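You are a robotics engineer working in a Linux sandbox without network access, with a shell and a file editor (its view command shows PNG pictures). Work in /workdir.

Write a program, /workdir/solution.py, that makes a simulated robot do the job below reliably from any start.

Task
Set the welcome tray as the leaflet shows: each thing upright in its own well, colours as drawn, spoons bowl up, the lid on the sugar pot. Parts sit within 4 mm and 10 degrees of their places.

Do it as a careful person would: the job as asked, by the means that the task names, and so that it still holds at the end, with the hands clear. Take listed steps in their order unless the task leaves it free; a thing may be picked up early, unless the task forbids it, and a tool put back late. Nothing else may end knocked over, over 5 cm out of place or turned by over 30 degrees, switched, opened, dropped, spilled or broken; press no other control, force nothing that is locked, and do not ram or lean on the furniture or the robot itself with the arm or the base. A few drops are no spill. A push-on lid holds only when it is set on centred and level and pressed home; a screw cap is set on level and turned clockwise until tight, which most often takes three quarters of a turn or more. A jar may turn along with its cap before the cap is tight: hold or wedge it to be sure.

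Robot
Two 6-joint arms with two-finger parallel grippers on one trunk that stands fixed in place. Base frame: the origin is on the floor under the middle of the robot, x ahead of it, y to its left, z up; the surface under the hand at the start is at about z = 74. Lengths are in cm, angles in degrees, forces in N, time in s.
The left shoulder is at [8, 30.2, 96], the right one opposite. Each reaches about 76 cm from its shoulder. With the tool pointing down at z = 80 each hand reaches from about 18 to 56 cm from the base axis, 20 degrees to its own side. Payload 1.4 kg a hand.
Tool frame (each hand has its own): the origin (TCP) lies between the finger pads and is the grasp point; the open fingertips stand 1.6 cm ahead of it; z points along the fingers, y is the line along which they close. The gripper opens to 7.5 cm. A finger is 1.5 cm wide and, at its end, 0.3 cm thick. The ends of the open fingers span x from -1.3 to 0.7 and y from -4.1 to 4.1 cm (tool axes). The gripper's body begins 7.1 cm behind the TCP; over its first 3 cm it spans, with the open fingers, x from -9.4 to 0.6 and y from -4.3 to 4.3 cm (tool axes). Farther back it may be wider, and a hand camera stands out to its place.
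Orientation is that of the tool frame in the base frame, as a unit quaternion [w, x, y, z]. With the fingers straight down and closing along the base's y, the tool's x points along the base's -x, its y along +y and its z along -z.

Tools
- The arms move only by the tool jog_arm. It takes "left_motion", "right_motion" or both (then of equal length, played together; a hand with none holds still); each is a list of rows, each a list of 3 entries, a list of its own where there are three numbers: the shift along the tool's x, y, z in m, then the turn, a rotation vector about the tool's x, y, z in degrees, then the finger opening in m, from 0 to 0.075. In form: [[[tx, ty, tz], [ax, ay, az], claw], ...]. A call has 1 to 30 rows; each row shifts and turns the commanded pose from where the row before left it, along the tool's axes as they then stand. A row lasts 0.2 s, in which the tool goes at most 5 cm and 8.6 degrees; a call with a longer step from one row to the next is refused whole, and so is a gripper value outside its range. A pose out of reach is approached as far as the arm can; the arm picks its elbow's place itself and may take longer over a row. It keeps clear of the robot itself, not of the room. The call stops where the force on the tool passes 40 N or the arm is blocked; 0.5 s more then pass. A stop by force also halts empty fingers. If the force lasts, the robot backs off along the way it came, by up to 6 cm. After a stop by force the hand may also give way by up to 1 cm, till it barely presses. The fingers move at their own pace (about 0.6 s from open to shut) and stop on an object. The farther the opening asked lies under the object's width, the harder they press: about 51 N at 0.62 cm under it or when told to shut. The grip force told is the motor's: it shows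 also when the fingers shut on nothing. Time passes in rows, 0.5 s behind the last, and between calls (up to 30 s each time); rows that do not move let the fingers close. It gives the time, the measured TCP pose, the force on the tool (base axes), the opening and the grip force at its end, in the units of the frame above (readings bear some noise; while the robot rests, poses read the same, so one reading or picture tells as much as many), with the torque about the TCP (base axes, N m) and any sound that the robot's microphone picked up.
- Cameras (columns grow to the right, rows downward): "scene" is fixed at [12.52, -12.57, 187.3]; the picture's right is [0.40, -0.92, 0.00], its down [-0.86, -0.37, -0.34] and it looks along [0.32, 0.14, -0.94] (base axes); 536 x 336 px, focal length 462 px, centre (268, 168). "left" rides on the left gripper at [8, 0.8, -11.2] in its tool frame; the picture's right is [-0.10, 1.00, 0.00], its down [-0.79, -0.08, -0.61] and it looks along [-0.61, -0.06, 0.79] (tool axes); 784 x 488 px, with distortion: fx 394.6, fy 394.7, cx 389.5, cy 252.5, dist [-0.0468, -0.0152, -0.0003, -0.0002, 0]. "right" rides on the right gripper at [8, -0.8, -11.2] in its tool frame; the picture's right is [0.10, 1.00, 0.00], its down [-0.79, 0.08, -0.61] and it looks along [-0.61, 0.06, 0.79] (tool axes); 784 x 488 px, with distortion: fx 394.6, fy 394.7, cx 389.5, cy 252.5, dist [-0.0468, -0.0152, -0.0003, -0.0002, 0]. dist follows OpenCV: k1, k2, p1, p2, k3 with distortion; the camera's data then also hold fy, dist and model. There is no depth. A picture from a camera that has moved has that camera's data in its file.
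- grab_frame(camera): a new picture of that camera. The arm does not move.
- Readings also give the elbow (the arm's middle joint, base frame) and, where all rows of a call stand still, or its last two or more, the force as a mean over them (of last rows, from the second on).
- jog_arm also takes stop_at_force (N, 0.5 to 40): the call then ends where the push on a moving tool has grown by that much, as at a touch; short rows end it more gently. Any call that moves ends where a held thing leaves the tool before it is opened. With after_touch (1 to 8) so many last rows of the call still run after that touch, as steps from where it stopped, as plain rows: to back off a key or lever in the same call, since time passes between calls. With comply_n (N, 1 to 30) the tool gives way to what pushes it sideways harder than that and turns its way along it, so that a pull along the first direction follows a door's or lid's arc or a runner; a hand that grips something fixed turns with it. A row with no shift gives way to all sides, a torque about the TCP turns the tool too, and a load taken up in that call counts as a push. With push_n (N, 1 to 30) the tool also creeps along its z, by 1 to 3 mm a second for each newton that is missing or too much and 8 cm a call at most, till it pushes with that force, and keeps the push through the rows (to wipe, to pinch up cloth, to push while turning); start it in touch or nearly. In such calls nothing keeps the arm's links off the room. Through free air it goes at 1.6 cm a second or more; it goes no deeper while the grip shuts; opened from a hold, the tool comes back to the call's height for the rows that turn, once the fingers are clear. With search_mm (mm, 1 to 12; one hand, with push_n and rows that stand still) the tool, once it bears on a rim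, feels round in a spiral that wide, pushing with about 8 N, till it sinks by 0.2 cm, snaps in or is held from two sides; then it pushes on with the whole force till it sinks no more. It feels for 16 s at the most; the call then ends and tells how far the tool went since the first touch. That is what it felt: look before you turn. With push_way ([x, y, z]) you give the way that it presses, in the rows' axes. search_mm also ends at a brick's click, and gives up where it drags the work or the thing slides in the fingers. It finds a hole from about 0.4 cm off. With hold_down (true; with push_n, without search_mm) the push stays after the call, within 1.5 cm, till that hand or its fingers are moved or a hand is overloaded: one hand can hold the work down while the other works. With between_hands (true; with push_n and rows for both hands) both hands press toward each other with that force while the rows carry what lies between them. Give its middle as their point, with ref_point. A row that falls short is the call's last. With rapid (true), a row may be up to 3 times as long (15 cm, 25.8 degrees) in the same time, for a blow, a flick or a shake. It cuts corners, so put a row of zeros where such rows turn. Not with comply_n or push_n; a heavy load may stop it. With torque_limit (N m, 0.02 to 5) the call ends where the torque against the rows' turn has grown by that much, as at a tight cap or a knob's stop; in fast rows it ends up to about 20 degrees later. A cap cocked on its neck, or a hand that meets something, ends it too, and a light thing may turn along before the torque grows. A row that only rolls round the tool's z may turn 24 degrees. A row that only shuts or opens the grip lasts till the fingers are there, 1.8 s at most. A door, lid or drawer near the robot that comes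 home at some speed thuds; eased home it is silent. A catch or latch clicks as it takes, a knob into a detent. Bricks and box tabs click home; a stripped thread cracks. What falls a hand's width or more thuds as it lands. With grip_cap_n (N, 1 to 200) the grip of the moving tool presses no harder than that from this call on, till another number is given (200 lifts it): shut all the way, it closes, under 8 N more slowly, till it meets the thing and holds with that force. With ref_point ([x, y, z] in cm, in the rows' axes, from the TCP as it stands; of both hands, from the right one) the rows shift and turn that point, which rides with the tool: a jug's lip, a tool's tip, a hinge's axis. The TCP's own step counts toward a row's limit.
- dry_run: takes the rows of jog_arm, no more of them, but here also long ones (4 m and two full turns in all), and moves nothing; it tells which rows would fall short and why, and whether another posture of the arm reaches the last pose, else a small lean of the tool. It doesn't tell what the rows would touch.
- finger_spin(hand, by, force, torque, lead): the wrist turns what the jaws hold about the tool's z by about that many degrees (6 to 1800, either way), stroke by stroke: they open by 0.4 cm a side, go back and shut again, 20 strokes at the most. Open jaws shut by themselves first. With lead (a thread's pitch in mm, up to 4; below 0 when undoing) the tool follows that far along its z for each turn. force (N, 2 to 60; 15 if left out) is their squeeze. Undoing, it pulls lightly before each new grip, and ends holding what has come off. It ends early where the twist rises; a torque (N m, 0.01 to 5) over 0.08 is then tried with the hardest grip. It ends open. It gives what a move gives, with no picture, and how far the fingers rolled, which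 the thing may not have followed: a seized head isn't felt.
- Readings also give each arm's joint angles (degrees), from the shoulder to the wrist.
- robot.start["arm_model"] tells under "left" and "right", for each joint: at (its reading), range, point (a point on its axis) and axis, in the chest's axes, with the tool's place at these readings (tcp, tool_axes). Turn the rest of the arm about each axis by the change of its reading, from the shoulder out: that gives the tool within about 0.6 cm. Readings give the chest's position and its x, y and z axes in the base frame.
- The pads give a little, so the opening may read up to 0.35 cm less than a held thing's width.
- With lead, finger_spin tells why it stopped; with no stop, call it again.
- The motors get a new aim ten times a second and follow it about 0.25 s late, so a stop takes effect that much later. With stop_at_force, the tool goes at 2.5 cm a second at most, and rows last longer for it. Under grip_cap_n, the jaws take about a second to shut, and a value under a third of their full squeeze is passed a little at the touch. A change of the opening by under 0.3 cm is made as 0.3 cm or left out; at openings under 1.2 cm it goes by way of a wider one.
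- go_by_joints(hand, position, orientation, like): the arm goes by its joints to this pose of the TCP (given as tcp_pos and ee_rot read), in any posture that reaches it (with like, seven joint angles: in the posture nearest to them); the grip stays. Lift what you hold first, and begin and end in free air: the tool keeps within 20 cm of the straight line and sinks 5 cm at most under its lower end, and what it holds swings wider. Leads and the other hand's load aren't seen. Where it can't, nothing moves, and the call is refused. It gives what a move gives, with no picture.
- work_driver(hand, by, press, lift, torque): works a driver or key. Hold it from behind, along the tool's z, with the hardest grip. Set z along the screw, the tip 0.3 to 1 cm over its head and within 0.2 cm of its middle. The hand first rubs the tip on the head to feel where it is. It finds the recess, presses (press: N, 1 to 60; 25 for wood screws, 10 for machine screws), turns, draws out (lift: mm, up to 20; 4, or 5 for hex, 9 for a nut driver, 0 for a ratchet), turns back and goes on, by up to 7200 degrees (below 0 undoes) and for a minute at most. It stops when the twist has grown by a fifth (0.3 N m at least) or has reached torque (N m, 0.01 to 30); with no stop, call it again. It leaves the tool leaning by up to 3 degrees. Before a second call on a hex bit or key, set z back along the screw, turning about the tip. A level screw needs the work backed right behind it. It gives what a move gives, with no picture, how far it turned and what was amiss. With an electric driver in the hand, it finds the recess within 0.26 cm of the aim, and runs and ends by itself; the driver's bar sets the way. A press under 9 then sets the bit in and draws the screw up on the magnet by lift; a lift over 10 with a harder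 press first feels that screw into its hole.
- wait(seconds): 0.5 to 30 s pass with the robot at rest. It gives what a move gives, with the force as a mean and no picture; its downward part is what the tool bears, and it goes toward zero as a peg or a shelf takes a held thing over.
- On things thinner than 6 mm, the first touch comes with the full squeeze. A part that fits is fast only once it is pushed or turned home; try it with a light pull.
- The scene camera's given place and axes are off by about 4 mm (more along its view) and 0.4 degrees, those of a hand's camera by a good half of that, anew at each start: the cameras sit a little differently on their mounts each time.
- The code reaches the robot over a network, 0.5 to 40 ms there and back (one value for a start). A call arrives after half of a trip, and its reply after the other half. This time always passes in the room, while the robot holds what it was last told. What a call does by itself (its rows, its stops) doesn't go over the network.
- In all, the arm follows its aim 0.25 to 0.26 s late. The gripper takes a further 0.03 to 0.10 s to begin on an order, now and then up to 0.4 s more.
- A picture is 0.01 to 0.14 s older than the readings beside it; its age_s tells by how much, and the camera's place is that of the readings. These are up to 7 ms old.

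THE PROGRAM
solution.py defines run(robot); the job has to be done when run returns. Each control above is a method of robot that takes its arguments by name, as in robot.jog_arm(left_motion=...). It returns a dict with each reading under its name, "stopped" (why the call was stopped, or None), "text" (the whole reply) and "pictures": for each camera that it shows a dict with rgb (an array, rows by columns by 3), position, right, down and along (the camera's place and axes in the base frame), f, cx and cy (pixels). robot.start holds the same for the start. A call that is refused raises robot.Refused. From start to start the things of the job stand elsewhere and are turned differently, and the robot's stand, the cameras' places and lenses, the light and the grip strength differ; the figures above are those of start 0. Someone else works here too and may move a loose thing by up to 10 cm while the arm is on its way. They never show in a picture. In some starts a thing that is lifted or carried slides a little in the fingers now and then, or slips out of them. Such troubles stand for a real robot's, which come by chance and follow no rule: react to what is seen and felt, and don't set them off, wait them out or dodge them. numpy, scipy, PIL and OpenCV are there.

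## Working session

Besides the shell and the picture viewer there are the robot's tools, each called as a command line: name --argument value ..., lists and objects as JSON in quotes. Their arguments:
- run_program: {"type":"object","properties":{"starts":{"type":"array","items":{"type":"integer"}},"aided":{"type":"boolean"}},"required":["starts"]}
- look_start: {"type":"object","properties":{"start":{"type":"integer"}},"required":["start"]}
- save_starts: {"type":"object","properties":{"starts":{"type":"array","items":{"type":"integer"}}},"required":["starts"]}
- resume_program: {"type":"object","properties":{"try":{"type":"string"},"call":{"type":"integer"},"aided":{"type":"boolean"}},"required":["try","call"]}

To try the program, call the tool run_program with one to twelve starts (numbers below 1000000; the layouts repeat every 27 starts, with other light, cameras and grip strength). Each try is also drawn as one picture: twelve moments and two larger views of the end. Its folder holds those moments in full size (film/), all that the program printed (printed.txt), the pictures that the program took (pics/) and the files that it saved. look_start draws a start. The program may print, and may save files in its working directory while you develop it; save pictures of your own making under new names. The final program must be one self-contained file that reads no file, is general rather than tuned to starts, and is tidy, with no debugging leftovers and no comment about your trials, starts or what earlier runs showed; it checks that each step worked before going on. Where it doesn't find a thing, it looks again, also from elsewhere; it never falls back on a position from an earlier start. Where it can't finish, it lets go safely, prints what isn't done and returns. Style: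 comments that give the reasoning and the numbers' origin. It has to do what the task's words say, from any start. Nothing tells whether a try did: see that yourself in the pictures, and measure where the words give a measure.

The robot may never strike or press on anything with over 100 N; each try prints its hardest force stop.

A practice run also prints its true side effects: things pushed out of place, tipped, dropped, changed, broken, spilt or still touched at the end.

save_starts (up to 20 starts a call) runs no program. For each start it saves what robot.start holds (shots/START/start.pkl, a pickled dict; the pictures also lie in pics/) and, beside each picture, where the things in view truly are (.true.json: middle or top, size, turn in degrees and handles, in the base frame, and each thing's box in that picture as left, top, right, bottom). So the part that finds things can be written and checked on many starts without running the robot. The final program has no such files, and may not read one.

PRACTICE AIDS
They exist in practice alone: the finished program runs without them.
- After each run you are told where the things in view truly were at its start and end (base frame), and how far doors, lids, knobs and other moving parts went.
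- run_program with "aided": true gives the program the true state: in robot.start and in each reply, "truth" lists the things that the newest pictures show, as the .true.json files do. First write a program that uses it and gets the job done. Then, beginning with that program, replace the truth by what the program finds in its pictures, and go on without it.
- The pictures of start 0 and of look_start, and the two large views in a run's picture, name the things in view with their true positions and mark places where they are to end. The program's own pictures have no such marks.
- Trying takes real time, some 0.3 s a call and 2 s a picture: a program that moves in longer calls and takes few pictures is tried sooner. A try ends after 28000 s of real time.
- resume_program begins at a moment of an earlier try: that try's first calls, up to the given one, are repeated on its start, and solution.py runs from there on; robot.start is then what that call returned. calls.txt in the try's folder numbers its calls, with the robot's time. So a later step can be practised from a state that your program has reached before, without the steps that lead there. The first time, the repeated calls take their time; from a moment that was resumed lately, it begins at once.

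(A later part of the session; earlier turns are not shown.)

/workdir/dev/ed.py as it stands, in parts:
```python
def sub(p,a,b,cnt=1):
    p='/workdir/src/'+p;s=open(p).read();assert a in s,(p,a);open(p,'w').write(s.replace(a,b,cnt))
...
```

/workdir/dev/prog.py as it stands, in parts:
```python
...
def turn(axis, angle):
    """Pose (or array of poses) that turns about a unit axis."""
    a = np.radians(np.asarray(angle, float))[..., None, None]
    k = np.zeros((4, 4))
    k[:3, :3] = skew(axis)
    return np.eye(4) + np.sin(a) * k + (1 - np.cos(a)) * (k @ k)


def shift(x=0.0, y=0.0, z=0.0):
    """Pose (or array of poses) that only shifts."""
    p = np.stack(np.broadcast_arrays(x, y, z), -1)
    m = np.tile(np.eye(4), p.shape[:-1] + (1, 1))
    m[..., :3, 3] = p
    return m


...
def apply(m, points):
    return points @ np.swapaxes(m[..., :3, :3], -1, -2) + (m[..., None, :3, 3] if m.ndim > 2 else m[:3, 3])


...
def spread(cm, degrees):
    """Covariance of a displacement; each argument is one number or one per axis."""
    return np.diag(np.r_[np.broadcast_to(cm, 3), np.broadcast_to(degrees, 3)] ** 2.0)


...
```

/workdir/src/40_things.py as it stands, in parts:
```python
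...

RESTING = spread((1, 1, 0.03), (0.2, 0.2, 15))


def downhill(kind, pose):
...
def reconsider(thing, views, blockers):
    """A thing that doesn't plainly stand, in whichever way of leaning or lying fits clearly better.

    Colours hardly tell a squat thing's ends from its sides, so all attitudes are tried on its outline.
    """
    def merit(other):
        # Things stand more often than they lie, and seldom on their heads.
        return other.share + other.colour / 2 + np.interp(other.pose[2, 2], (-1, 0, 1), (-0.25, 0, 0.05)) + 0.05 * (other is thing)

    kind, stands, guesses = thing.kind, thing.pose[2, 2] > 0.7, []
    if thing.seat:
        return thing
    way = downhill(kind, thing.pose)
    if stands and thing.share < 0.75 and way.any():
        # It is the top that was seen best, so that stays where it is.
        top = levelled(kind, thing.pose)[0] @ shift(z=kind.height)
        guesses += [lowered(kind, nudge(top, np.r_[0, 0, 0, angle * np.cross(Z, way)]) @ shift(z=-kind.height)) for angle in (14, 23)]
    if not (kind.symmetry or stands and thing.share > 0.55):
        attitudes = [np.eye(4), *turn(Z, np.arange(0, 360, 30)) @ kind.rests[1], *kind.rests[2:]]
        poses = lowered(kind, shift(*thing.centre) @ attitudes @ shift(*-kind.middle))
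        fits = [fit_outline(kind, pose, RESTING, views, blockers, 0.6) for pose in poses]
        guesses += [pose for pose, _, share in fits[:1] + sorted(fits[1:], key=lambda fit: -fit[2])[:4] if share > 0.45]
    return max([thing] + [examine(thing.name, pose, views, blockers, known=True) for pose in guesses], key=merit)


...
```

```bash
cd /workdir; sed -n 381,740p src/60_job.py
```

```text
            tool = thing.pose @ inv(before) @ pose @ grip["tool"]
            gap = self.room(thing).clearance(tool[None], hand_balls(grip["span"] + TAKE))[0]
            if arm.slack(arm.solve(tool)) < 0 or gap < 0.02 or np.linalg.norm(between(before, thing.pose)[3:]) > 15:
                raise Trouble(f"the {thing.name} needs another grip")
            if not (seen or thing.seat or thing.doubted or height > clear):
                thing.doubted = True
                self.confirm(thing, self.watch(thing.centre, 6, 3))
                raise Trouble(f"the {thing.name} had to be looked at from elsewhere")
        return tool

    def pick(self, arm, thing, tool, grip):
        """Grips a thing and lifts it off."""
        up, clear = way_up(tool), headroom(tool, thing, 0.6)
        arm.opening = self.widest(tool, thing, grip["span"] + TAKE)
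        for height in (clear, min(clear - 0.3, 0.8), 0):
            arm.glide(shift(*height * up) @ tool)
        for allowed in (0.12, 0.25, 0.4):
            if np.linalg.norm(between(tool, arm.tool)[:3]) > allowed:
                arm.glide(tool)
        if np.linalg.norm(between(tool, arm.tool)[:3]) > 0.6:
            self.lose(thing)
            raise Trouble(f"the fingers met something at the {thing.name}")
        gripping = arm.tool
        arm.shut(PINCH if thing.name == "card" else squeeze(thing))
        # The pads give by up to 0.35 cm; a card that stands askew between them keeps them apart.
        if not max(grip["width"] - 0.6, 0.04) < arm.width < grip["width"] + (0.9 if thing.name == "card" else 0.35):
            self.lose(thing)
            raise Trouble(f"the fingers shut at {arm.width:.1f} cm on the {thing.name}")
        # The fingers have centred the thing and squared it with their pads; the hand sinks a little while they shut.
        planned = inv(grip["tool"])
        found = inv(gripping if thing.name == "card" else arm.tool) @ tool @ planned
        arm.hold = nudge(planned, between(planned, found) * (1, 0, 1, 0, 1, 0))
        arm.load, arm.gripped, thing.seat, thing.doubted = thing, grip["width"], None, False
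        if thing.kind.stands:
            self.lift(arm, 3)
        else:
            self.draw_out(arm)

    def lift(self, arm, by):
        """Lifts the held thing straight up, and makes sure that it has come free."""
        target = shift(z=by) @ arm.tool
        arm.glide(target, touching=True)
        if arm.tool[2, 3] < target[2, 3] - 1:
            arm.relax()
            self.draw_out(arm)

    @staticmethod
    def draw_out(arm):
        """Lifts a thing out of a narrow slot.

        Slanting fingers wring its top toward the robot, which jams it like a drawer; so the wrist
        leans outward, by no more than it takes for the thing to come a little.  Between these
        pulls the lightly pinched card leans as far as the slot lets it.  Thus it is in line with
        the pads before it is free, and doesn't snap out of them.
        """
        joints, start, pull = arm.joints, arm.tool, 0.5

        def haul(by, tilt):
            tool = arm.pose_at(arm.raised(joints, (to_column(arm.joints) - to_column(joints))[2] + by))
            arm.glide(swung(tool, tilt - tilt_of(tool)), touching=True)

        while arm.tool[2, 3] < start[2, 3] + 2.2:
            if pull > 3:
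                arm.open(arm.gripped + TAKE)
                arm.glide(start, touching=True)
                raise Trouble(f"the {arm.load.name} is stuck")
            if arm.width > arm.gripped + 0.02:
                haul(0.3, tilt_of(arm.tool) - 2)
            settled = arm.tool
            for lead in np.arange(0, 11, 1.5):
                haul(pull, tilt_of(settled) + lead)
                if arm.tool[2, 3] > settled[2, 3] + 0.15:
                    break
            else:
                pull += 0.3
        arm.shut(squeeze(arm.load))

    def set_down(self, arm, target, depth):
        """Lowers the held thing to a pose that lies `depth` below a rim.

        True if it got there, False if it doesn't go in, None if it has slid in the fingers.
        """
        def off():
            return (arm.tool @ arm.hold)[:3, 3] - target[:3, 3]

        def bring(height, touching=False):
            arm.glide(shift(*aside, height) @ target @ inv(arm.hold), 0.6, touching)

        def sink():
            """Goes down till the thing stalls, most gently at the rim and the floor; true if at the floor."""
            for _ in range(8):
                height = off()[2]
                bring(height - PRESS * (1 if min(height, abs(height - depth)) < 0.5 else 2), touching=True)
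                if off()[2] > height - 0.15:
                    break
            return off()[2] < (depth / 2 if depth else 0.9)

        # An error of measurement would spoil every attempt alike, so the later ones aim a little aside.
        for attempt, aside in enumerate(((0, 0), (0, 0), (0.25, 0), (-0.12, 0.22), (-0.12, -0.22))):
            if self.check_load(arm, bumped=attempt > 0):
                return None
            for height in (1, 0.5, 0.25) if depth else (1,):
                bring(depth + height)
            bring(depth - PRESS, touching=True)
            down = sink()
            if depth and not down:
                arm.stir(0.4)
                down = sink()
            if down and not depth:
                return True
            if down:
                self.check_load(arm)
                if np.linalg.norm(np.maximum(off(), (-np.inf, -np.inf, 0))) < 0.45 and angle_between((arm.tool @ arm.hold)[:3, 2], Z) < 8:
                    return True
            self.lift(arm, depth + 1.8 - off()[2])
        return False

    def slot_in(self, arm, seat, tilt):
        """Brings the card into a slot, where the tool has that tilt in the end; answers as set_down does.

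        The card leans with the tool, and one corner of its foot is the lowest.  That corner is
        pushed across the slot like a chisel, so that it digs in, and then along to the slot's end.
        """
        (home, depth), side = SEATS[seat], SIDE[arm.name]
        corner, roll = np.array([-0.1, 4.5 * side, 0]), 6 * side
        end = apply(home, corner * Y) + depth * Z
        # Leaning by three quarters of the tilt, the card needs no more reach than upright.
        attitude = turn(X, -roll) @ turn(Y, -0.75 * tilt) @ shift(*-corner)

        def bring(across, along, height, swing=0.0, touching=True):
            arm.glide(swung(shift(*end + (across, along * side, height)) @ attitude @ inv(arm.hold), swing), 0.3, touching)

        def off():
            return (apply(arm.tool @ arm.hold, corner) - end) * (1, side, 1)

        def press(across, along):
            """Presses the corner down till it stalls; gives its height."""
            for _ in range(4):
                height = off()[2]
                bring(across, along, min(height, 0) - 0.6)
                if off()[2] > height - 0.2:
                    break
            return off()[2]

        def catch(most):
            """Lands the corner behind the slot and drags it across; true once it is in and at the slot's end."""
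            for height in (0.8, 0.4):
                bring(0.35, -0.4, height, touching=False)
            top, start = press(0.35, -0.4), off()[0]
            # The wrist is so soft that the corner slides only when the hand has gone well ahead.
            for ahead in np.arange(-0.4, most, 0.2):
                bring(start - ahead, -0.4, top - 0.2, swing=-3)
                if press(min(off()[0], start), -0.4) < top - 0.17 or off()[0] < -0.6:
                    break
            # If it has stayed where it was, it may have landed in the slot; the slot's end will tell.
            # Pressed down, the corner is wedged; it slides along only once it has been eased up.
            for ease in (0.15, 0.25, 0.35):
                across, _, height = off()
                for lift in (0, ease):
                    bring(across, 1.2, height + lift)
                if off()[1] > 0.7 or press(across, 0.3) > max(top - 0.17, -0.3):
                    break
                self.check_load(arm)
                if abs(off()[0]) > 0.5:
                    break
                if off()[1] > -0.2:
                    return True
            return False

        for attempt in range(8):
            bring(0.35, -0.4, 1.5, touching=False)
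            if self.check_load(arm):
                return None
            if not catch(0.7 + 0.2 * attempt):
                self.lift(arm, 1.5 - off()[2])
                continue
            # Once it is let go, the card rolls about that corner till its whole foot is down.
            arm.hold = arm.hold @ shift(*corner) @ turn(X, roll) @ shift(*-corner)
            if self.stand_up(arm, seat, tilt):
                return True
            arm.shut(PINCH)
            arm.gripped = 0.2
            self.draw_out(arm)
        return False

    def stand_up(self, arm, seat, tilt):
        """Opens the fingers to a fork and pushes the caught card's top upright; true if it has sunk by its own weight."""
        arm.relax()
        # Let go straight from a hard pinch, the wedged card would pop out.
        arm.shut(PINCH)
        arm.open(1.2)
        # The fingers go a little deeper over the card, however far it has slid out of them.
        arm.hold = arm.hold @ shift(z=apply(inv(arm.hold), FINGER[0, 0] * Z)[2] - CARD_PINCH + 1.1)
        arm.glide(shift(z=0.3) @ askew(seat, 0.875 * tilt, 0.375 * tilt) @ inv(arm.hold), 0.5)
        # If it doesn't sink, 3.4 cm of the card stand askew between the fingers.
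        arm.open(max(0.6 + 3.4 * np.tan(np.radians(tilt)), 1.5))
        for lean, height in ((0, 0.2), (-4, 0.1), (0, 0)):
            arm.glide(shift(z=height) @ askew(seat, tilt, lean) @ inv(arm.hold), 0.5)
        arm.load.pose = SEATS[seat][0]
        seen = examine("card", arm.load.pose, *self.view_load(arm), 0.9)
        if not (seen.seat and seen.share > 0.6):
            return False
        arm.hold = inv(arm.tool) @ seen.pose
        return True

    def release(self, arm, least):
        """Opens the fingers and takes them up off the thing."""
        thing = arm.load
        thing.pose = arm.tool @ arm.hold
        arm.relax()
        arm.open(self.widest(arm.tool, thing, least))
        arm.load = None
        tool = arm.tool
        clear = headroom(tool, thing, 1.5)
        arm.glide(shift(*min(clear, 3) * way_up(tool)) @ tool)
        arm.rise(max(clear - 3, 0) + 2)

    def deliver(self, arm, plan, opening):
        """Sets the held thing down at the best place that takes it."""
        thing, failed = arm.load, set()
        for attempt in range(10):
            try:
                self.park(arm.other)
                targets = [t for t in plan.targets(arm, opening, self.room()) if t[2] not in failed]
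                for target, joints, place in targets[:30]:
                    seat = plan.seats.get(place)
                    depth = SEATS[seat][1] if seat else 0
                    if self.go(arm, arm.raised(joints, depth + 2), self.room()):
                        break
                else:
                    failed.update(t[2] for t in targets[:30])
                    continue
                try_to(self.call_witness, arm)
                if thing.name == "card" and seat:
                    arrived = self.slot_in(arm, seat, angle_between(target[:3, 2], Z))
                else:
                    arrived = self.set_down(arm, target, depth)
            except Trouble as trouble:
                if not arm.gripped:
                    raise
                print(trouble)
                arm.rise(3)
                arrived = False
            if arrived:
                thing.seat = seat
                self.release(arm, opening)
                self.confirm(thing, self.look_on())
                self.park(arm.other)
                return
            if arrived is False:
                print(f"the {thing.name} does not go down there")
                # A flat thing that is laid down can't be picked up again, so it is rather tried anew.
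                if thing.kind.stands or attempt % 3 == 2:
                    failed.add(place)
        raise Trouble(f"no way to set the {thing.name} down")

    def recover(self):
        """Brings the hands up and empty; what they still hold is first lowered till it rests on something."""
        upper, lower = sorted(self.arms, key=lambda arm: (bool(arm.load), -arm.tool[2, 3]))
        for action, arm in ((self.withdraw, upper), (self.park, upper), (self.ground, lower), (self.withdraw, lower)):
            try_to(action, arm)

    def ground(self, arm):
        for _ in range(30 if arm.load and arm.gripped else 0):
            height = arm.tool[2, 3]
            arm.glide(shift(z=-1) @ arm.tool, touching=True)
            if arm.tool[2, 3] > height - 0.3:
                break

    def withdraw(self, arm):
        if arm.load:
            arm.load.pose = arm.tool @ arm.hold
            self.lose(arm.load)
            arm.load = None
        if arm.opening == 0:
            arm.open(arm.width + 1.2)
        if arm.tool[2, 3] < 89:
            arm.rise(90 - arm.tool[2, 3])

    def advance(self, step, tried):
        """Makes one move toward a step; False if there is none to be made."""
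        for plan in self.plans(step, tried):
            rows = self.first_move(plan)
            if rows:
                arm, grip = self.arms[rows[0]["arm"]], plan.grips[rows[0]["grip"]]
                try:
                    tool = self.approach(arm, plan.thing, plan.poses[rows[0]["pose"]], grip)
                finally:
                    tried.append(rows[0])
                tried.append(rows[1])
                self.pick(arm, plan.thing, tool, grip)
                self.deliver(arm, plan, grip["span"] + RELEASE)
                return True
        return False

    def fulfil(self, step):
        """Works on a step till it is done, for twelve moves at most."""
        tried, searches = [], 0
        for _ in range(12):
            try:
                if self.last_seen is not None:
                    self.search()
                if self.placed(step):
                    return
                if not self.advance(step, tried):
                    print(f"{step}: nothing found that can be moved there")
                    if searches == 2:
                        return
                    searches += 1
                    # What seems out of reach may be mismeasured or mistaken.
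                    for thing in [t for t in self.things if t.name == sort_of(step) and not t.seat]:
                        self.lose(thing)
                    self.search()
            except Trouble as trouble:
                print(f"{step}: {trouble}")
                self.recover()

    def work(self):
        self.locate_tray()
        self.survey()
        for _ in range(3):
            for step in STEPS:
                if step != "lid" or self.placed("pot"):
                    self.fulfil(step)
            views = self.watch(np.zeros(2), 17, 4)
            for thing in self.at_rest():
                self.confirm(thing, views)
            if not self.undone:
                return


def squeeze(thing):
    """The grip's force: light cartons bear 20 N; the spoon and the card get twice that, lest they swivel."""
    return 20.0 if thing.kind.stands else 40.0


def headroom(tool, thing, gap):
    """How far the tool has to rise for its fingertips to clear a thing's top by a gap."""
    return apply(thing.pose, thing.kind.hull.corners)[:, 2].max() + gap - apply(tool, FINGER[0, 0] * Z)[2]


def try_to(action, *arguments):
    """Does something whose failure must not keep the rest from being done."""
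    try:
        action(*arguments)
    except Trouble as trouble:
        print(trouble)


def run(robot):
    job = Job(robot)
    try_to(job.work)
    job.recover()
    for arm in job.arms:
        try_to(job.park, arm)
    print("Not done: " + ", ".join(job.undone) if job.undone else "The tray is set.")
```

```bash
cd /workdir; cat src/25_kinds.py; sed -n 1,180p src/20_world.py
```

```text
# --------------------------------------------------------------------------- the sorts of things

class Kind:
    """The shape and colours of one sort of thing.  Its origin is under its middle, x is its front."""

    def __init__(self, solids, marks=(), rests=(), symmetry=0, lines=()):
        """`marks` are (colour, test of points) pairs, `rests` the ways to lie beside standing upright.

        `symmetry` is how often it looks the same in a full turn about its z; 0 stands for round.
        `lines` are thin plates whose outlines show on its surface.
        """
        self.solids, self.rests, self.symmetry = solids, [np.eye(4), *rests], symmetry
        self.hull = Solid(np.vstack([s.corners for s in solids]))
        self.height = self.hull.corners[:, 2].max()
        self.middle = np.array([0, 0, self.height / 2])
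        self.stands = np.ptp(self.hull.corners[:, 0]) > 1          # a flatter thing falls over
        self.size = np.linalg.norm(self.hull.corners - self.middle, axis=1).max()
        self.outlined = [*solids, *lines]
        self.dotted = symmetry == 2                                # those are the cartons

        # Points on the surface, from a sequence that spreads any number of the first ones evenly.
        faces = np.vstack([s.corners[s.hull.simplices] for s in solids])
        owner = np.concatenate([np.full(len(s.hull.simplices), k) for k, s in enumerate(solids)])
        normals = np.vstack([s.hull.equations[:, :3] for s in solids])
        order = np.lexsort((np.arctan2(normals[:, 1], normals[:, 0]).round(2), normals[:, 2].round(1), owner))
        faces, owner, normals = faces[order], owner[order], normals[order]
        sides = faces[:, 1:] - faces[:, :1]
        area = np.cumsum(np.linalg.norm(np.cross(sides[:, 0], sides[:, 1]), axis=1)) / 2
        draws = (0.5 + np.arange(SKIN)[:, None] * np.array([0.618034, 0.414214, 0.732051])) % 1
        k, uv = np.searchsorted(area, draws[:, 0] * area[-1]), draws[:, 1:]
        uv = np.where(uv.sum(1, keepdims=True) > 1, 1 - uv, uv)
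        self.points = faces[k, 0] + (uv[..., None] * sides[k]).sum(1)
        self.areas = normals[k] * area[-1] / SKIN
        self.colours = np.array([COLOURS.index(s.colour) for s in solids])[owner[k]]
        for colour, test in marks:
            self.colours[test(*self.points.T)] = COLOURS.index(colour)
        self.bare = np.ones((len(SIGHTS), SKIN), bool)        # from which sides no other solid hides a point
        for (j, solid), (row, sight) in itertools.product(enumerate(solids * (len(solids) > 1)), zip(self.bare, SIGHTS)):
            row[owner[k] != j] &= ~solid.hides(np.eye(4), 100 * sight, self.points[owner[k] != j], 0.01)
        corners = self.hull.corners[self.hull.hull.vertices]
        self.bumpers = np.vstack([corners[::1 if len(corners) < 30 else 2], self.points[:120]])


SKIN = 1200
SIGHTS = np.array([turn(Z, 137.5 * k)[:3, :3] @ (np.sqrt(1 - z * z), 0, z) for k, z in enumerate(np.linspace(-1, 1, 200))])
ON_FACE, ON_SIDE, ON_HEAD = turn(Y, 90), turn(X, 90), turn(X, 180)


def carton(depth, width, height, colour, dot_z, dot_radius):
    """The white dot on both faces tells the top from the bottom."""
    dot = ("white", lambda x, y, z: np.hypot(y, z - dot_z) < dot_radius)
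    discs = apply(shift(z=dot_z) @ turn(Y, np.array([90, -90])), rim(dot_radius, depth / 2, "white").corners)
    return Kind([block((-depth / 2, depth / 2), (-width / 2, width / 2), (0, height), colour)], [dot],
                [ON_FACE, ON_SIDE, ON_HEAD], 2, [Solid(disc, "white") for disc in discs])


def jar(colour):
    return Kind([lathe([(1.8, 0), (1.97, 0.2), (1.97, 3.3), (1.8, 3.5)], colour + " jam"),
                 lathe([(2.0, 3.5), (2.0, 4.3), (1.9, 4.4)], colour)], rests=[ON_FACE], lines=[rim(1.9, 4.4, colour)])


def capsule(colour):
    return Kind([lathe([(1.25, 0), (1.42, 0.17), (1.55, 2.88)], colour), lathe([(1.8, 2.88), (1.8, 3.0)], colour)],
                rests=[turn(Y, 84), ON_HEAD])


def rim(radius, height, colour):
    return lathe([(radius, height + 0.03), (radius, height + 0.04)], colour)


def oval(half_x, half_y, low, high, colour):
    a, b = np.radians(grid(np.arange(0, 360, 30), np.arange(-90, 91, 22.5))).T
    return Solid(np.c_[half_x * np.cos(b) * np.cos(a), half_y * np.cos(b) * np.sin(a),
                       (low + high + (high - low) * np.sin(b)) / 2], colour)


def slab(corners, thickness, colour):
    """A plate with these (x, z) corners."""
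    return Solid([(x, side * thickness / 2, z) for x, z in corners for side in (1, -1)], colour)


HANDLE = Kind([slab(corners, 0.55, "white") for corners in (
    [(2.85, 4.3), (2.85, 4.85), (4.4, 4.85), (4.4, 4.3)], [(4.4, 1.8), (4.4, 4.85), (4.95, 4.3), (4.95, 2.35)],
    [(2.85, 1.8), (2.85, 2.35), (4.4, 2.35), (4.4, 1.8)])])
KINDS = {
    **{colour + " tea": carton(2.2, 4.6, 6.4, colour, 4.85, 0.92) for colour in ("blue", "green", "yellow")},
    "shortbread": carton(1.6, 3.0, 7.6, "red", 6.23, 0.6),
    "milk": Kind([lathe([(1.9, 0), (2.1, 0.25), (2.1, 5.9), (1.8, 6.9), (1.3, 7.6)], "white"),
                  lathe([(1.42, 8.05), (1.42, 9.1), (1.35, 9.2)], "sky")], rests=[ON_FACE]),
    "card": Kind([block((-0.1, 0.1), (-4.5, 4.5), (0, 10.5), "paper")], rests=[ON_FACE], symmetry=1,
                 lines=[block((0.13 * side, 0.14 * side), (-4.1, 4.1), (0.4, 10.1), "paper") for side in (1, -1)]),
    **{colour + " jam": jar(colour) for colour in ("red", "orange", "purple")},
    "pot": Kind([lathe([(2.4, 0), (2.6, 0.2), (2.6, 3.9), (2.5, 4.0)], "celadon")],
                [("sugar", lambda x, y, z: (z > 3.9) & (np.hypot(x, y) < 2.2))], [ON_FACE], lines=[rim(2.2, 4.0, "celadon")]),
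    "lid": Kind([lathe([(2.05, 0), (2.05, 0.7)], "celadon"), lathe([(2.6, 0.7), (2.6, 1.0), (0.7, 1.45)], "celadon"),
                 lathe([(0.65, 1.45), (0.65, 2.55), (0.5, 2.7)], "celadon")], rests=[turn(Y, 140)]),
    "spoon": Kind([block((-0.1, 0.1), (-0.4, 0.4), (0, 7.6), "steel"), oval(0.25, 1.1, 7.3, 10.7, "steel")],
                  rests=[ON_FACE], symmetry=1),
    **{colour + " capsule": capsule(colour) for colour in ("gold", "teal")},
    "cup": Kind([lathe([(2.65, 0), (2.85, 0.25), (2.85, 5.7), (2.8, 5.8)], "white"), *HANDLE.solids],
                rests=[turn(X, 90) @ turn(Z, a) for a in (-35, 90, 215)] + [ON_HEAD], symmetry=1, lines=[rim(2.62, 5.8, "white")]),
}


# ------------------------------------------------------------------------- the fixed furniture
# All of it is measured from pictures, in the tray's frame.

TABLE_Z, MAT_Z, TRAY_Z, RACK_Z = 74.0, 75.2, 77.4, 77.2
TRAY = ((-11.3, 11.3), (-18.0, 18.0))
MAT = ((-21.1, 11.0), (-42.9, 42.9))
RACK = ((7.4, 11.0), (-42.0, -20.5))
TABLE = ((-25.5, 14.0), (-57.0, 57.0))               # the part of it where things may lie
FURNITURE = [block(*TRAY, (MAT_Z, TRAY_Z)), block(*MAT, (TABLE_Z, MAT_Z)), block(*RACK, (MAT_Z, RACK_Z))]
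CLOTHS = ((14.0, 40.0), (-60.0, -2.0), 79.5)         # the duster and the shirts behind the mat
LEAFLET = np.array([0.866, 0.0, -0.5, 25.3])         # it leans back by 30 degrees and stands behind this plane
LEAFLET_SPAN = (-3.0, 48.0)
PLATFORM = ((-9.0, 15.6), (-42.0, 42.0), 85.2)       # the arms' common foot plate, in the base frame
PLATE = block(*PLATFORM[:2], (80, PLATFORM[2]))

# The wells in the leaflet's order: x, y, depth, then the radius, or half the length along x and along y.
WELLS = {
    "blue tea": (6.05, 14.2, 1.6, 1.2, 2.4), "green tea": (6.05, 8.4, 1.6, 1.2, 2.4), "yellow tea": (6.05, 2.6, 1.6, 1.2, 2.4),
    "shortbread 1": (6.05, -3.6, 1.6, 0.9, 1.6), "shortbread 2": (6.05, -8.0, 1.6, 0.9, 1.6), "milk": (6.05, -14.2, 1.6, 2.2),
    "card": (10.25, 2.0, 1.6, 0.16, 4.6),
    "red jam": (-0.75, 14.2, 1.4, 2.1), "orange jam": (-0.75, 8.0, 1.4, 2.1), "purple jam": (-0.75, 1.8, 1.4, 2.1),
    "pot": (-0.15, -5.4, 1.2, 2.7), "spoon 1": (-0.55, -11.4, 1.8, 0.2, 0.48), "spoon 2": (-0.55, -15.4, 1.8, 0.2, 0.48),
    "gold capsule 1": (-7.55, 15.2, 1.2, 1.63), "teal capsule 1": (-7.55, 10.2, 1.2, 1.63),
    "gold capsule 2": (-7.55, 5.2, 1.2, 1.63), "teal capsule 2": (-7.55, 0.2, 1.2, 1.63),
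    "cup 1": (-7.35, -5.8, 1.2, 2.92), "cup 2": (-7.35, -14.0, 1.2, 2.92),
}
# The rack's slots, in which the spoons and the card stand at first.
SLOTS = {"spoon 3": (9.27, -22.75, 1.6, 0.2, 0.48), "spoon 4": (9.27, -27.55, 1.6, 0.2, 0.48), "card 2": (9.07, -36.75, 1.6, 0.16, 4.6)}
STEPS = [step for well in WELLS for step in ((well, "lid") if well == "pot" else (well,))]

# Where a thing stands when it is seated, and how deep below the rim.  The cups' handles point to
# the robot.  The lid's plug reaches 0.7 cm into the pot, which is 4 cm high.
SEATS = {name: (shift(x, y, rim - depth) @ turn(Z, 180 * ("cup" in name)), depth)
         for holes, rim in ((WELLS, TRAY_Z), (SLOTS, RACK_Z)) for name, (x, y, depth, *_) in holes.items()}
SEATS["lid"] = (SEATS["pot"][0] @ shift(z=4.0 - 0.7), 0.7)


def sort_of(seat):
    return seat.rstrip(" 1234")


def inside(points, area, margin=0.0):
    (x0, x1), (y0, y1) = area[:2]
    x, y = points[..., 0], points[..., 1]
    return (x > x0 - margin) & (x < x1 + margin) & (y > y0 - margin) & (y < y1 + margin)


def height_maps():
    """The furniture's height for each millimetre of the table: with the holes closed, and open.

    The holes are made 2.5 mm wider all round, so that a roughly known thing still sinks in.
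    """
    xs, ys = (np.arange(low + 0.05, high, 0.1) for low, high in TABLE)
    points = grid(xs, ys).reshape(len(xs), len(ys), 2)
    tops = np.select([inside(points, TRAY), inside(points, RACK), inside(points, MAT)], [TRAY_Z, RACK_Z, MAT_Z], TABLE_Z)
    floors = tops.copy()
    for x, y, depth, *size in [*WELLS.values(), *SLOTS.values()]:
        off = abs(points - (x, y))
        floors[((off - size).max(-1) if len(size) == 2 else np.linalg.norm(off, axis=-1) - size[0]) < 0.25] -= depth
    return tops, floors


TOPS, FLOORS = height_maps()


def ground_height(points, heights=FLOORS):
    i, j = (np.clip((points[..., k] - TABLE[k][0]) * 10, 0, heights.shape[k] - 1).astype(int) for k in (0, 1))
    return heights[i, j]


def landmark_edges():
    """Points on the wells' rims and the furniture's outlines.

    A row holds the point, the outward direction, how the colour changes going inward, and when
    the point is on the outline: 0 always, 1 if its side faces the camera, -1 if it faces away.
    """
    # A change of hue alone is not mistaken for the edge of a shadow.
    darker, redder = unit(np.array([[-1.0, -1, -1], [1, -0.2, -0.8]]))
    rows = []

    def sides(xs, ys, heights, changes, pitch):
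        corners = np.array([(xs[0], ys[0]), (xs[0], ys[1]), (xs[1], ys[1]), (xs[1], ys[0]), (xs[0], ys[0])])
        for a, b, outward, change in zip(corners, corners[1:], (-X, Y, X, -Y), changes):
            count = int(np.ceil(np.linalg.norm(b - a) / pitch))
            for t, (z, when) in itertools.product((np.arange(count) + 0.5) / count, heights):
                if change is not None:
                    rows.append(np.r_[a + (b - a) * t, z, outward, change, when])

    for x, y, _, *size in WELLS.values():
        if len(size) == 1:
            for a in np.linspace(0, 2 * np.pi, 28, endpoint=False):
                outward = np.array([np.cos(a), np.sin(a), 0])
                rows.append(np.r_[(x, y, TRAY_Z) + size[0] * outward, outward, darker, 0])
        else:
            sides((x - size[0], x + size[0]), (y - size[1], y + size[1]), [(TRAY_Z, 0)], [darker] * 4, 0.6)
    sides(*TRAY, [(TRAY_Z, -1), (MAT_Z + 0.15, 1)], [redder, redder, darker, redder], 0.8)      # its shadow hides the foot
    sides(*MAT, [(MAT_Z, -1), (TABLE_Z, 1)], [-redder] * 4, 1.0)
    sides(*RACK, [(RACK_Z, -1), (MAT_Z + 0.15, 1)], [redder, redder, None, None], 1.0)
    return np.array(rows)


LANDMARKS = landmark_edges()


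# ------------------------------------------------------------------------------------ the hand
# A finger as the cameras show it: at each z of the tool, the x of its back edge and its
# thickness.  Its front edge is straight.

FINGER = np.array([(1.6, -0.4, 0.3), (0.0, -1.75, 0.5), (-1.45, -2.7, 0.7), (-3.2, -3.8, 1.45), (-4.4, -6.3, 2.1),
                   (-5.0, -9.6, 2.4), (-6.5, -9.6, 2.7)])
FINGER_FRONT = 0.7
FULLY_OPEN = 7.5
# Its silhouette in its own hand's camera: x, distance from the pad's face, z.
FINGER_OUTLINE = np.array([(-3.76, 0, -3.2), (-1.72, 0, 0.02), (-0.46, 0, 1.4), (0.6, 0, 1.42), (0.6, 0.28, 1.42),
                           (0.75, 0.66, -1.45), (0.75, 1.56, -3.6)])


def finger_pieces(width):
    """The corners of convex pieces that make up both fingers."""
    return [np.array([(x, side * (width / 2 + y), z) for z, back, thick in FINGER[k:k + 2]
                      for x in (back, FINGER_FRONT) for y in (0, thick)])
            for side in (1, -1) for k in range(len(FINGER) - 1)]


def shut_hand():
    """Balls (x, y, z, radius, finger) that cover the hand: points on the fingers, larger ones behind."""
    balls = []
    for z in (1.6, 0.8, 0.0, -0.7, -1.45, -2.3, -3.2, -4.4, -5.0):
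        back, thick = (np.interp(-z, -FINGER[:, 0], FINGER[:, k]) for k in (1, 2))
        for x in np.linspace(back, FINGER_FRONT, int(np.ceil((FINGER_FRONT - back) / 1.7)) + 1):
            balls += [(x, side * y, z, 0, side) for side in (1, -1) for y in (0, thick)]
    balls += [(x, y, -7.5, 1.2, 0) for x in (-8.6, -6, -3, -0.4) for y in (-3.6, -1.2, 1.2, 3.6)]      # slide rail
    balls += [(-8.3, 0, -9.6, 1.9, 0)] + [(-CRANK, 0, z, 3.0, 0) for z in (-11, -14, -17)]            # motors
    balls += [(x, 0, -12, 0.9, 0) for x in (0, 1.5, 3, 4.5, 6)]                                        # camera rod
    balls += [(8.3, y, -12, 1.8, 0) for y in (-0.8, 0.8)]                                              # camera
    return np.array(balls, float)


SHUT_HAND = shut_hand()


def hand_balls(width):
    """The hand's balls (x, y, z, radius) at an opening, or at each of an array of openings."""
    return SHUT_HAND[:, :4] + np.asarray(width)[..., None, None] / 2 * SHUT_HAND[:, 4:] * (0, 1, 0, 0)


class Obstacles:
    """The room as upright prisms with rounded corners, so that straight up is always free."""

    def __init__(self, prisms):
        """A prism is x, y, heading, half length, half width, rounding radius, top."""
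        self.prisms = np.array(prisms, float).reshape(-1, 7)

    def distance(self, points):
        """From each point to the nearest prism or the leaflet, up to 5 cm; negative inside."""
        flat = points.reshape(-1, 3).astype(np.float32)
        near = np.maximum(-(flat @ LEAFLET[:3] + LEAFLET[3]),
                          np.maximum(LEAFLET_SPAN[0] - flat[:, 1], flat[:, 1] - LEAFLET_SPAN[1]))
        near = np.minimum(near, flat[:, 2] - TABLE_Z)
        for x, y, heading, a, b, radius, top in self.prisms.tolist():
            size = np.hypot(a, b) + radius + 5
            i = np.nonzero((flat[:, 2] < top + 5) & (abs(flat[:, 0] - x) < size) & (abs(flat[:, 1] - y) < size))[0]
            dx, dy, dz = (flat[i] - np.float32([x, y, top])).T
            c, s = np.cos(np.radians(heading)), np.sin(np.radians(heading))
            u, v = abs(c * dx + s * dy) - a, abs(c * dy - s * dx) - b
            side = np.hypot(np.maximum(u, 0), np.maximum(v, 0)) + np.minimum(np.maximum(u, v), 0) - radius
            gap = np.hypot(np.maximum(side, 0), np.maximum(dz, 0)) + np.minimum(np.maximum(side, dz), 0)
            near[i] = np.minimum(near[i], gap)
        return np.minimum(near, 5).reshape(points.shape[:-1])

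    def clearance(self, poses, balls):
        """The least room (up to 2 cm or more) around balls that ride on each of the poses."""
        return (self.distance(apply(poses, balls[..., :3])) - balls[..., 3]).min(-1)


def prism(xs, ys, top, frame=np.eye(4)):
    x, y, _ = apply(frame, np.array([np.mean(xs), np.mean(ys), 0]))
    return (x, y, np.degrees(np.arctan2(frame[1, 0], frame[0, 0])), np.ptp(xs) / 2, np.ptp(ys) / 2, 0, top)
```

```bash
cd /workdir/dev; cat rc.py; cat st.py; cat res.sh; cat xw.py; cat ed.py; cat cache.py
```

```text
# rc.py RUN name pics(a,b;c)...: replay of confirm
import sys,time,numpy as np
import prog as P
from cache import frames,view
from lr import error
np.set_printoptions(precision=2,suppress=True,linewidth=200)
F=frames(sys.argv[1])
for a in sys.argv[3:]:
    fs=[F[int(k)] for k in a.split(',')];V=[view(f,P) for f in fs];e=fs[-1]['extra']
    J=P.Job.__new__(P.Job);J.base=e['base'];J.things=[P.Thing(*t) for t in fs[-1]['first']];J.arms=[]
    th=[t for t in J.things if t.name.startswith(sys.argv[2]) and not t.seat];th=min(th,key=lambda t:np.linalg.norm(t.centre-V[-1].eye))
    t=time.process_time();S=[];o=P.reconsider
    def rec(*a): S.append(o(*a));return S[-1]
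    P.reconsider=rec;r=J.confirm(th,V);P.reconsider=o;s=S[-1]
    print(a,r,f's{s.share:.2f} c{s.colour:.2f} tilt {P.angle_between(s.pose[:3,2],P.Z):.0f}',s.pose[:3,2],f'h{np.degrees(np.arctan2(s.pose[1,0],s.pose[0,0])):.0f}',error(s,fs),f'{time.process_time()-t:.1f}s')
# offline restore of a saved job
import pickle,sys,numpy as np,cv2
sys.path.insert(0,'/workdir/dev')
import prog as P
np.set_printoptions(precision=2,suppress=True,linewidth=200)
def job(run,n):
    s=pickle.load(open(f'/workdir/runs/{run}/log.pkl','rb'))[2]
    s['pictures']={k:{**v,'rgb':cv2.imdecode(v['rgb'],1)} for k,v in s['pictures'].items()}
    class R:
        start=s; Refused=KeyError
        def dry_run(self,**k): return {'text':''}
    J=P.Job(R()); S=pickle.load(open(f'/workdir/runs/{run}/job_{n}.pk','rb'))
    J.rng,J.last_seen=S['rng'],S['last']
    J.things=[P.Thing(n,p,s) for n,p,s,d in S['things']]
    for a,(c,f,l) in zip(J.arms,S['arms']):
        a.calibration.__dict__.update(c); a.__dict__.update(f); a.lens.__dict__.update(l)
    return J
# res.sh RUN N [again] [budget]: build for resume
python build.py rec spy ${5:-xw}; echo "_RES='/workdir/runs/$1/job_$2.pk';_AGAIN=${3:-1};_CB=${4:-200}" >> ../solution.py
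# resume the whole job
def _locate(J): _restore(J,_RES); _G.budget=_G.R.n+_CB
Job.locate_tray=_locate
Job.survey=lambda J:None
def sub(p,a,b,cnt=1):
    p='/workdir/src/'+p;s=open(p).read();assert a in s,(p,a);open(p,'w').write(s.replace(a,b,cnt))
def span(p,a,b,new):
    p='/workdir/src/'+p;s=open(p).read();i=s.index(a);j=s.index(b,i) if b else len(s);open(p,'w').write(s[:i]+new+s[j:])
# cache.py RUN: per-picture cache of a run (png-encoded) for quick access
import sys,pickle,os,glob,cv2
def rundir(r):
    return r if 'start' in r else sorted(glob.glob(f'/workdir/runs/*_start{r}'))[-1].split('/')[-1]
def frames(run):
    run=rundir(run);p=f'/workdir/data/r{run}.pkl'
    if os.path.exists(p): return pickle.load(open(p,'rb'))
    f=open(f'/workdir/runs/{run}/log.pkl','rb');out={};last=None
    while True:
        try: name,kw,r=pickle.load(f)
        except Exception: break
        if name=='grab_frame': pic=list(r['pictures'].values())[0];tr=r.get('truth');cam=kw['camera']
        if name in('jog_arm','start'): last=r
        if name=='note' and kw['kind']=='state':
            if kw['pose'] is not None: out[kw['pic']]=dict(pose=kw['pose'],truth=tr,cam=cam,pic=pic,first=kw['things'],extra=kw.get('extra'),width=last[cam+'_width'])
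            if kw['pic'] in out: out[kw['pic']]['things']=kw['things']
    return out
def pic(f): return {**f['pic'],'rgb':cv2.imdecode(f['pic']['rgb'],1)}
def view(f,P):
    import numpy as np
    v=P.View(pic(f),f['pose']);e=f['extra']
    v.free,v.with_fingers=(np.unpackbits(e[k])[:488*784].reshape(488,784)>0 for k in('free','wf'))
    m=v.past_plate(e['base']);v.free&=m;v.with_fingers&=m
    v.classify(e['arms'][f['cam']]['mat']);return v
```

```bash
cd /workdir/dev; export OMP_NUM_THREADS=1; cat > /tmp/e1.py <<'E'
from ed import *
sub('40_things.py','''    if not (kind.symmetry or stands and thing.share > 0.55):
''','''    if thing.name == "lid" and thing.share < 0.8:
        # Its disc looks much the same whichever way it leans; only the small knob tells.
        disc = shift(*apply(thing.pose, LID_DISC))
        guesses += list(disc @ turn(Z, np.arange(0, 360, 45)) @ turn(Y, 28) @ shift(*-LID_DISC))
    if not (kind.symmetry or stands and thing.share > 0.55):
''')
sub('40_things.py','''RESTING = spread((1, 1, 0.03), (0.2, 0.2, 15))
''','''RESTING = spread((1, 1, 0.03), (0.2, 0.2, 15))
LID_DISC = 0.85 * Z
''')
E
PYTHONPATH=.:$PYTHONPATH python /tmp/e1.py; python build.py rec spy; python rc.py 044_start16 lid 131 131,132; python sm.py 16 | tail -30; cat lk.py; cat cand.py
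```

```text
131 True s0.91 c0.80 tilt 9 [-0.14  0.06  0.99] h112 None 0.0s
131,132 True s0.90 c0.78 tilt 36 [-0.59  0.02  0.81] h-179 None 0.5s
## 044_start16 1469 END cpu 287
87 blue tea: R24w4.6 >24 True blue tea c0.48 s0.82 d0.08 err[ 0.08 0.08 -0.07] tilt 1/0
125 green tea: R0w2.2 >-0 True green tea c0.41 s0.82 d0.05 err[-0.01 0.06 0.02] tilt 0/0
162 yellow tea: R36w4.6 >36 True yellow tea c0.34 s0.93 d0.16 err[ 0.03 0.01 -0.06] tilt 1/0
199 shortbread 1: R12w3.0 >12 True shortbread 1 c0.62 s0.82 d0.18 err[ 0.03 -0.01 -0.03] tilt 0/0
235 shortbread 2: L-35w3.0 >55spot R-0w1.6 >-0 True shortbread 2 c0.48 s0.79 d0.13 err[-0.01 -0.01 0.04] tilt 1/0
307 milk: R24w4.2 >24 True milk c0.40 s0.88 d0.03 err[-0.02 0.08 -0.03] tilt 0/0
344 card: R-15w0.2 >12 True card c-0.27 s0.84 d0.20 [10.33 2.02 81.03] 
402 red jam: R24w4.0 >24 * True red jam c0.37 s0.73 d0.08 err[-0.01 -0.01 0. ] tilt 0/0
439 orange jam: R-0w4.0 ! the orange jam needs another grip; R0w4.0 >0 True orange jam c0.71 s0.82 d0.04 err[ 0.  0.03 -0.02] tilt 1/0
484 purple jam: L-35w4.0 >55 * True purple jam c0.14 s0.75 d0.03 err[-0.05 -0.01 -0.01] tilt 1/0
523 pot: R0w5.2 >0 True pot c0.45 s0.68 d0.25 [-0.09 -5.34 78.26] 
563 lid: R3w1.3 ! the fingers met something at the lid; S R-3w1.3 >-16 ! the lid slipped out of the fingers; S ['lid'] ! nothing found that can be moved there; S ['lid'] ! nothing found that can be moved there; S ['lid'] ! nothing found that can be moved there;
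806 spoon 1: R25w2.1 >24 True spoon 1 c0.03 s0.87 d0.23 err[ 0.04 0.07 -0.03] tilt 5/5
850 spoon 2: R25w2.1 >24 True spoon 2 c0.04 s0.91 d0.09 err[-0.22 -3.92 0.05] tilt 2/5
895 gold capsule 1: R-8w3.4 >0 True gold capsule 1 c0.64 s0.92 d0.04 err[-0.04 -0.02 0.05] tilt 1/0
931 teal capsule 1: R-0w3.4 >0 True teal capsule 1 c0.55 s0.95 d0.04 err[-0.07 0.04 0.02] tilt 0/0
967 gold capsule 2: R20w3.4 >24 True gold capsule 2 c0.58 s0.84 d0.03 err[-0.07 0.05 0.04] tilt 1/0
1003 teal capsule 2: R24w3.4 >24 True teal capsule 2 c0.51 s0.81 d0.05 err[-0.01 0.07 -0.05] tilt 1/0
1039 cup 1: R12w5.7 ! the cup is not where it was; S ['lid'] R12w5.7 >12 True cup 1 c0.39 s0.65 d0.16 err[-0.06 0.06 0.12] tilt 0/0
1157 cup 2: R12w5.7 >12 True cup 2 c0.35 s0.57 d0.04 err[-0.2 -0.07 0.12] tilt 1/0
1204 lid: ! nothing found that can be moved there; S ['lid'] ! nothing found that can be moved there; S ['lid'] ! nothing found that can be moved there;
1335 lid: ! nothing found that can be moved there; S ['lid'] ! nothing found that can be moved there; S ['lid'] ! nothing found that can be moved there; ! lid;
# lk.py RUN: replay of all looks after the survey
import sys,pickle,glob,re,time,numpy as np,cv2
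import prog as P,st
from cache import rundir
run=rundir(sys.argv[1]);n0=min(int(re.findall(r'job_(\d+)',x)[0]) for x in glob.glob(f'/workdir/runs/{run}/job_*.pk'))
J=st.job(run,n0);A={a.name:a for a in J.arms};f=open(f'/workdir/runs/{run}/log.pkl','rb');n=-1;pend=None;al=[];T=0;S=[]
o=P.align
def align(view,guess,*a):
    r=o(view,guess,*a);d=P.between(guess,view.pose);al.append((r[1],r[2],np.linalg.norm(d[:3]),np.linalg.norm(d[3:])));return r
P.align=align
while True:
    try: name,kw,r=pickle.load(f)
    except Exception: break
    if name!='note': n+=1
    if n<=n0: continue
    if name=='jog_arm':
        a=A[[k for k in kw if 'motion' in k][0].split('_')[0]];a.reply=r;a.width=r[a.name+'_width'];a.note(a.to_joints(a.reading()))
    if name=='grab_frame': pend=(kw['camera'],r)
    if name=='note' and pend and kw['pose'] is not None:
        cam,r=pend;pend=None;J.things=[P.Thing(*t) for t in kw['things']]
        for k,e in kw['extra']['arms'].items(): A[k].hold=e['hold'];A[k].load=None if e['load'] is None else J.things[e['load']]
        p=r['pictures'][cam];A[cam].robot.grab_frame=lambda **k:{'pictures':{cam:{**p,'rgb':cv2.imdecode(p['rgb'],1)}}}
        al.clear();t=time.process_time();v=A[cam].look(J.blockers());T+=time.process_time()-t
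        look=np.array([0,0,18.]);d=np.linalg.norm(P.apply(v.pose,look)-P.apply(kw['pose'],look));S.append(al[0][1])
        if d>0.1 or (len(al)>1 and max(x[0] for x in al[1:])>1.15*max(al[0][0],35)): print(kw['pic'],cam,f'moved {d:.2f}',*[f'{c}/{s:.2f} d{x:.2f},{y:.2f}' for c,s,x,y in al],sep='  ')
print(run,f'cpu {T:.0f}',np.percentile(S,[10,25,50,75]).round(2))
# cand.py RUN...: all candidates of check_load with their scores, to data/cand_RUN.pk
import sys,pickle,numpy as np
import prog as P
from prog import *
from lr import cases,setup,NAME
from cache import rundir
def err(kind,name,pose,fs):
    o=fs[-1]['extra']['o'];c=[t for f in fs for t in f['truth'] or [] if NAME.get(t['name'])==name]
    if not c or o is None: return None
    p=apply(pose,kind.middle)+(1.05*pose[:3,0] if name=='cup' else 0)
    t=min(c,key=lambda t:np.linalg.norm(p-(t['centre']-o)))
    return np.linalg.norm(p-(t['centre']-o)),angle_between(pose[:3,2],Z)-t['tilt']
for run in sys.argv[1:]:
    out=[]
    for w,fs,k in cases(run):
        J,arm=setup(w,fs)
        if arm.load.name=='card': continue
        views,blockers=J.view_load(arm);thing,tool,before=arm.load,arm.tool,arm.hold
        if (e:=err(thing.kind,thing.name,tool@before,fs)) is None or e[0]>3: continue
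        axes=np.kron(np.eye(2),tool[:3,:3])
        def fit(hold,slide,swivel):
            carry=lever(apply(tool@hold,thing.kind.middle)-apply(tool,PAD))@axes
            doubt=carry@spread((slide,0.05,slide),(1,swivel,1))@carry.T
            pose,_,share=fit_outline(thing.kind,tool@hold,doubt,views,blockers,0.5)
            per=[tuple(x[0] for x in support(thing.kind,pose[None],[v],SKIN)) for v in views]
            ch=between(shift(*-PAD)@before,shift(*-PAD)@inv(tool)@pose)
            return dict(share=share,per=per,err=err(thing.kind,thing.name,pose,fs),ch=ch)
        def slid(slides,swivels):
            x,z,swivel=grid(slides,slides,swivels).T
            return shift(PAD[0]+x,0,PAD[2]+z)@turn(Y,swivel)@shift(*-PAD)@before
        A=[fit(before@shift(z=up),*((0.2,3) if len(views)>1 else (0.04,0.5))) for up in (0,0.4,-0.4)];B=[]
        if A[0]['share']<0.9:
            holds=slid(np.arange(-1.5,1.6,0.5),np.arange(-42,43,7))
            likeliest=holds[np.argsort(-support(thing.kind,tool@holds,views,200)[0])[:4]]
            B=[fit(s,0.4,6) for s in [before,*likeliest]+[end_for_end(thing.kind,before)]*('capsule' in thing.name)]
        S=[fit(h,0.2,3) for h in slid([0],[-18,-9,9,18])] if A[0]['share']<0.9 else []
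        out.append(dict(S=S,run=rundir(run),k=k,name=thing.name,n=len(views),A=A,B=B,e0=e))
    pickle.dump(out,open(f'/workdir/data/cand_{rundir(run)}.pk','wb'));print(run,len(out),flush=True)
```

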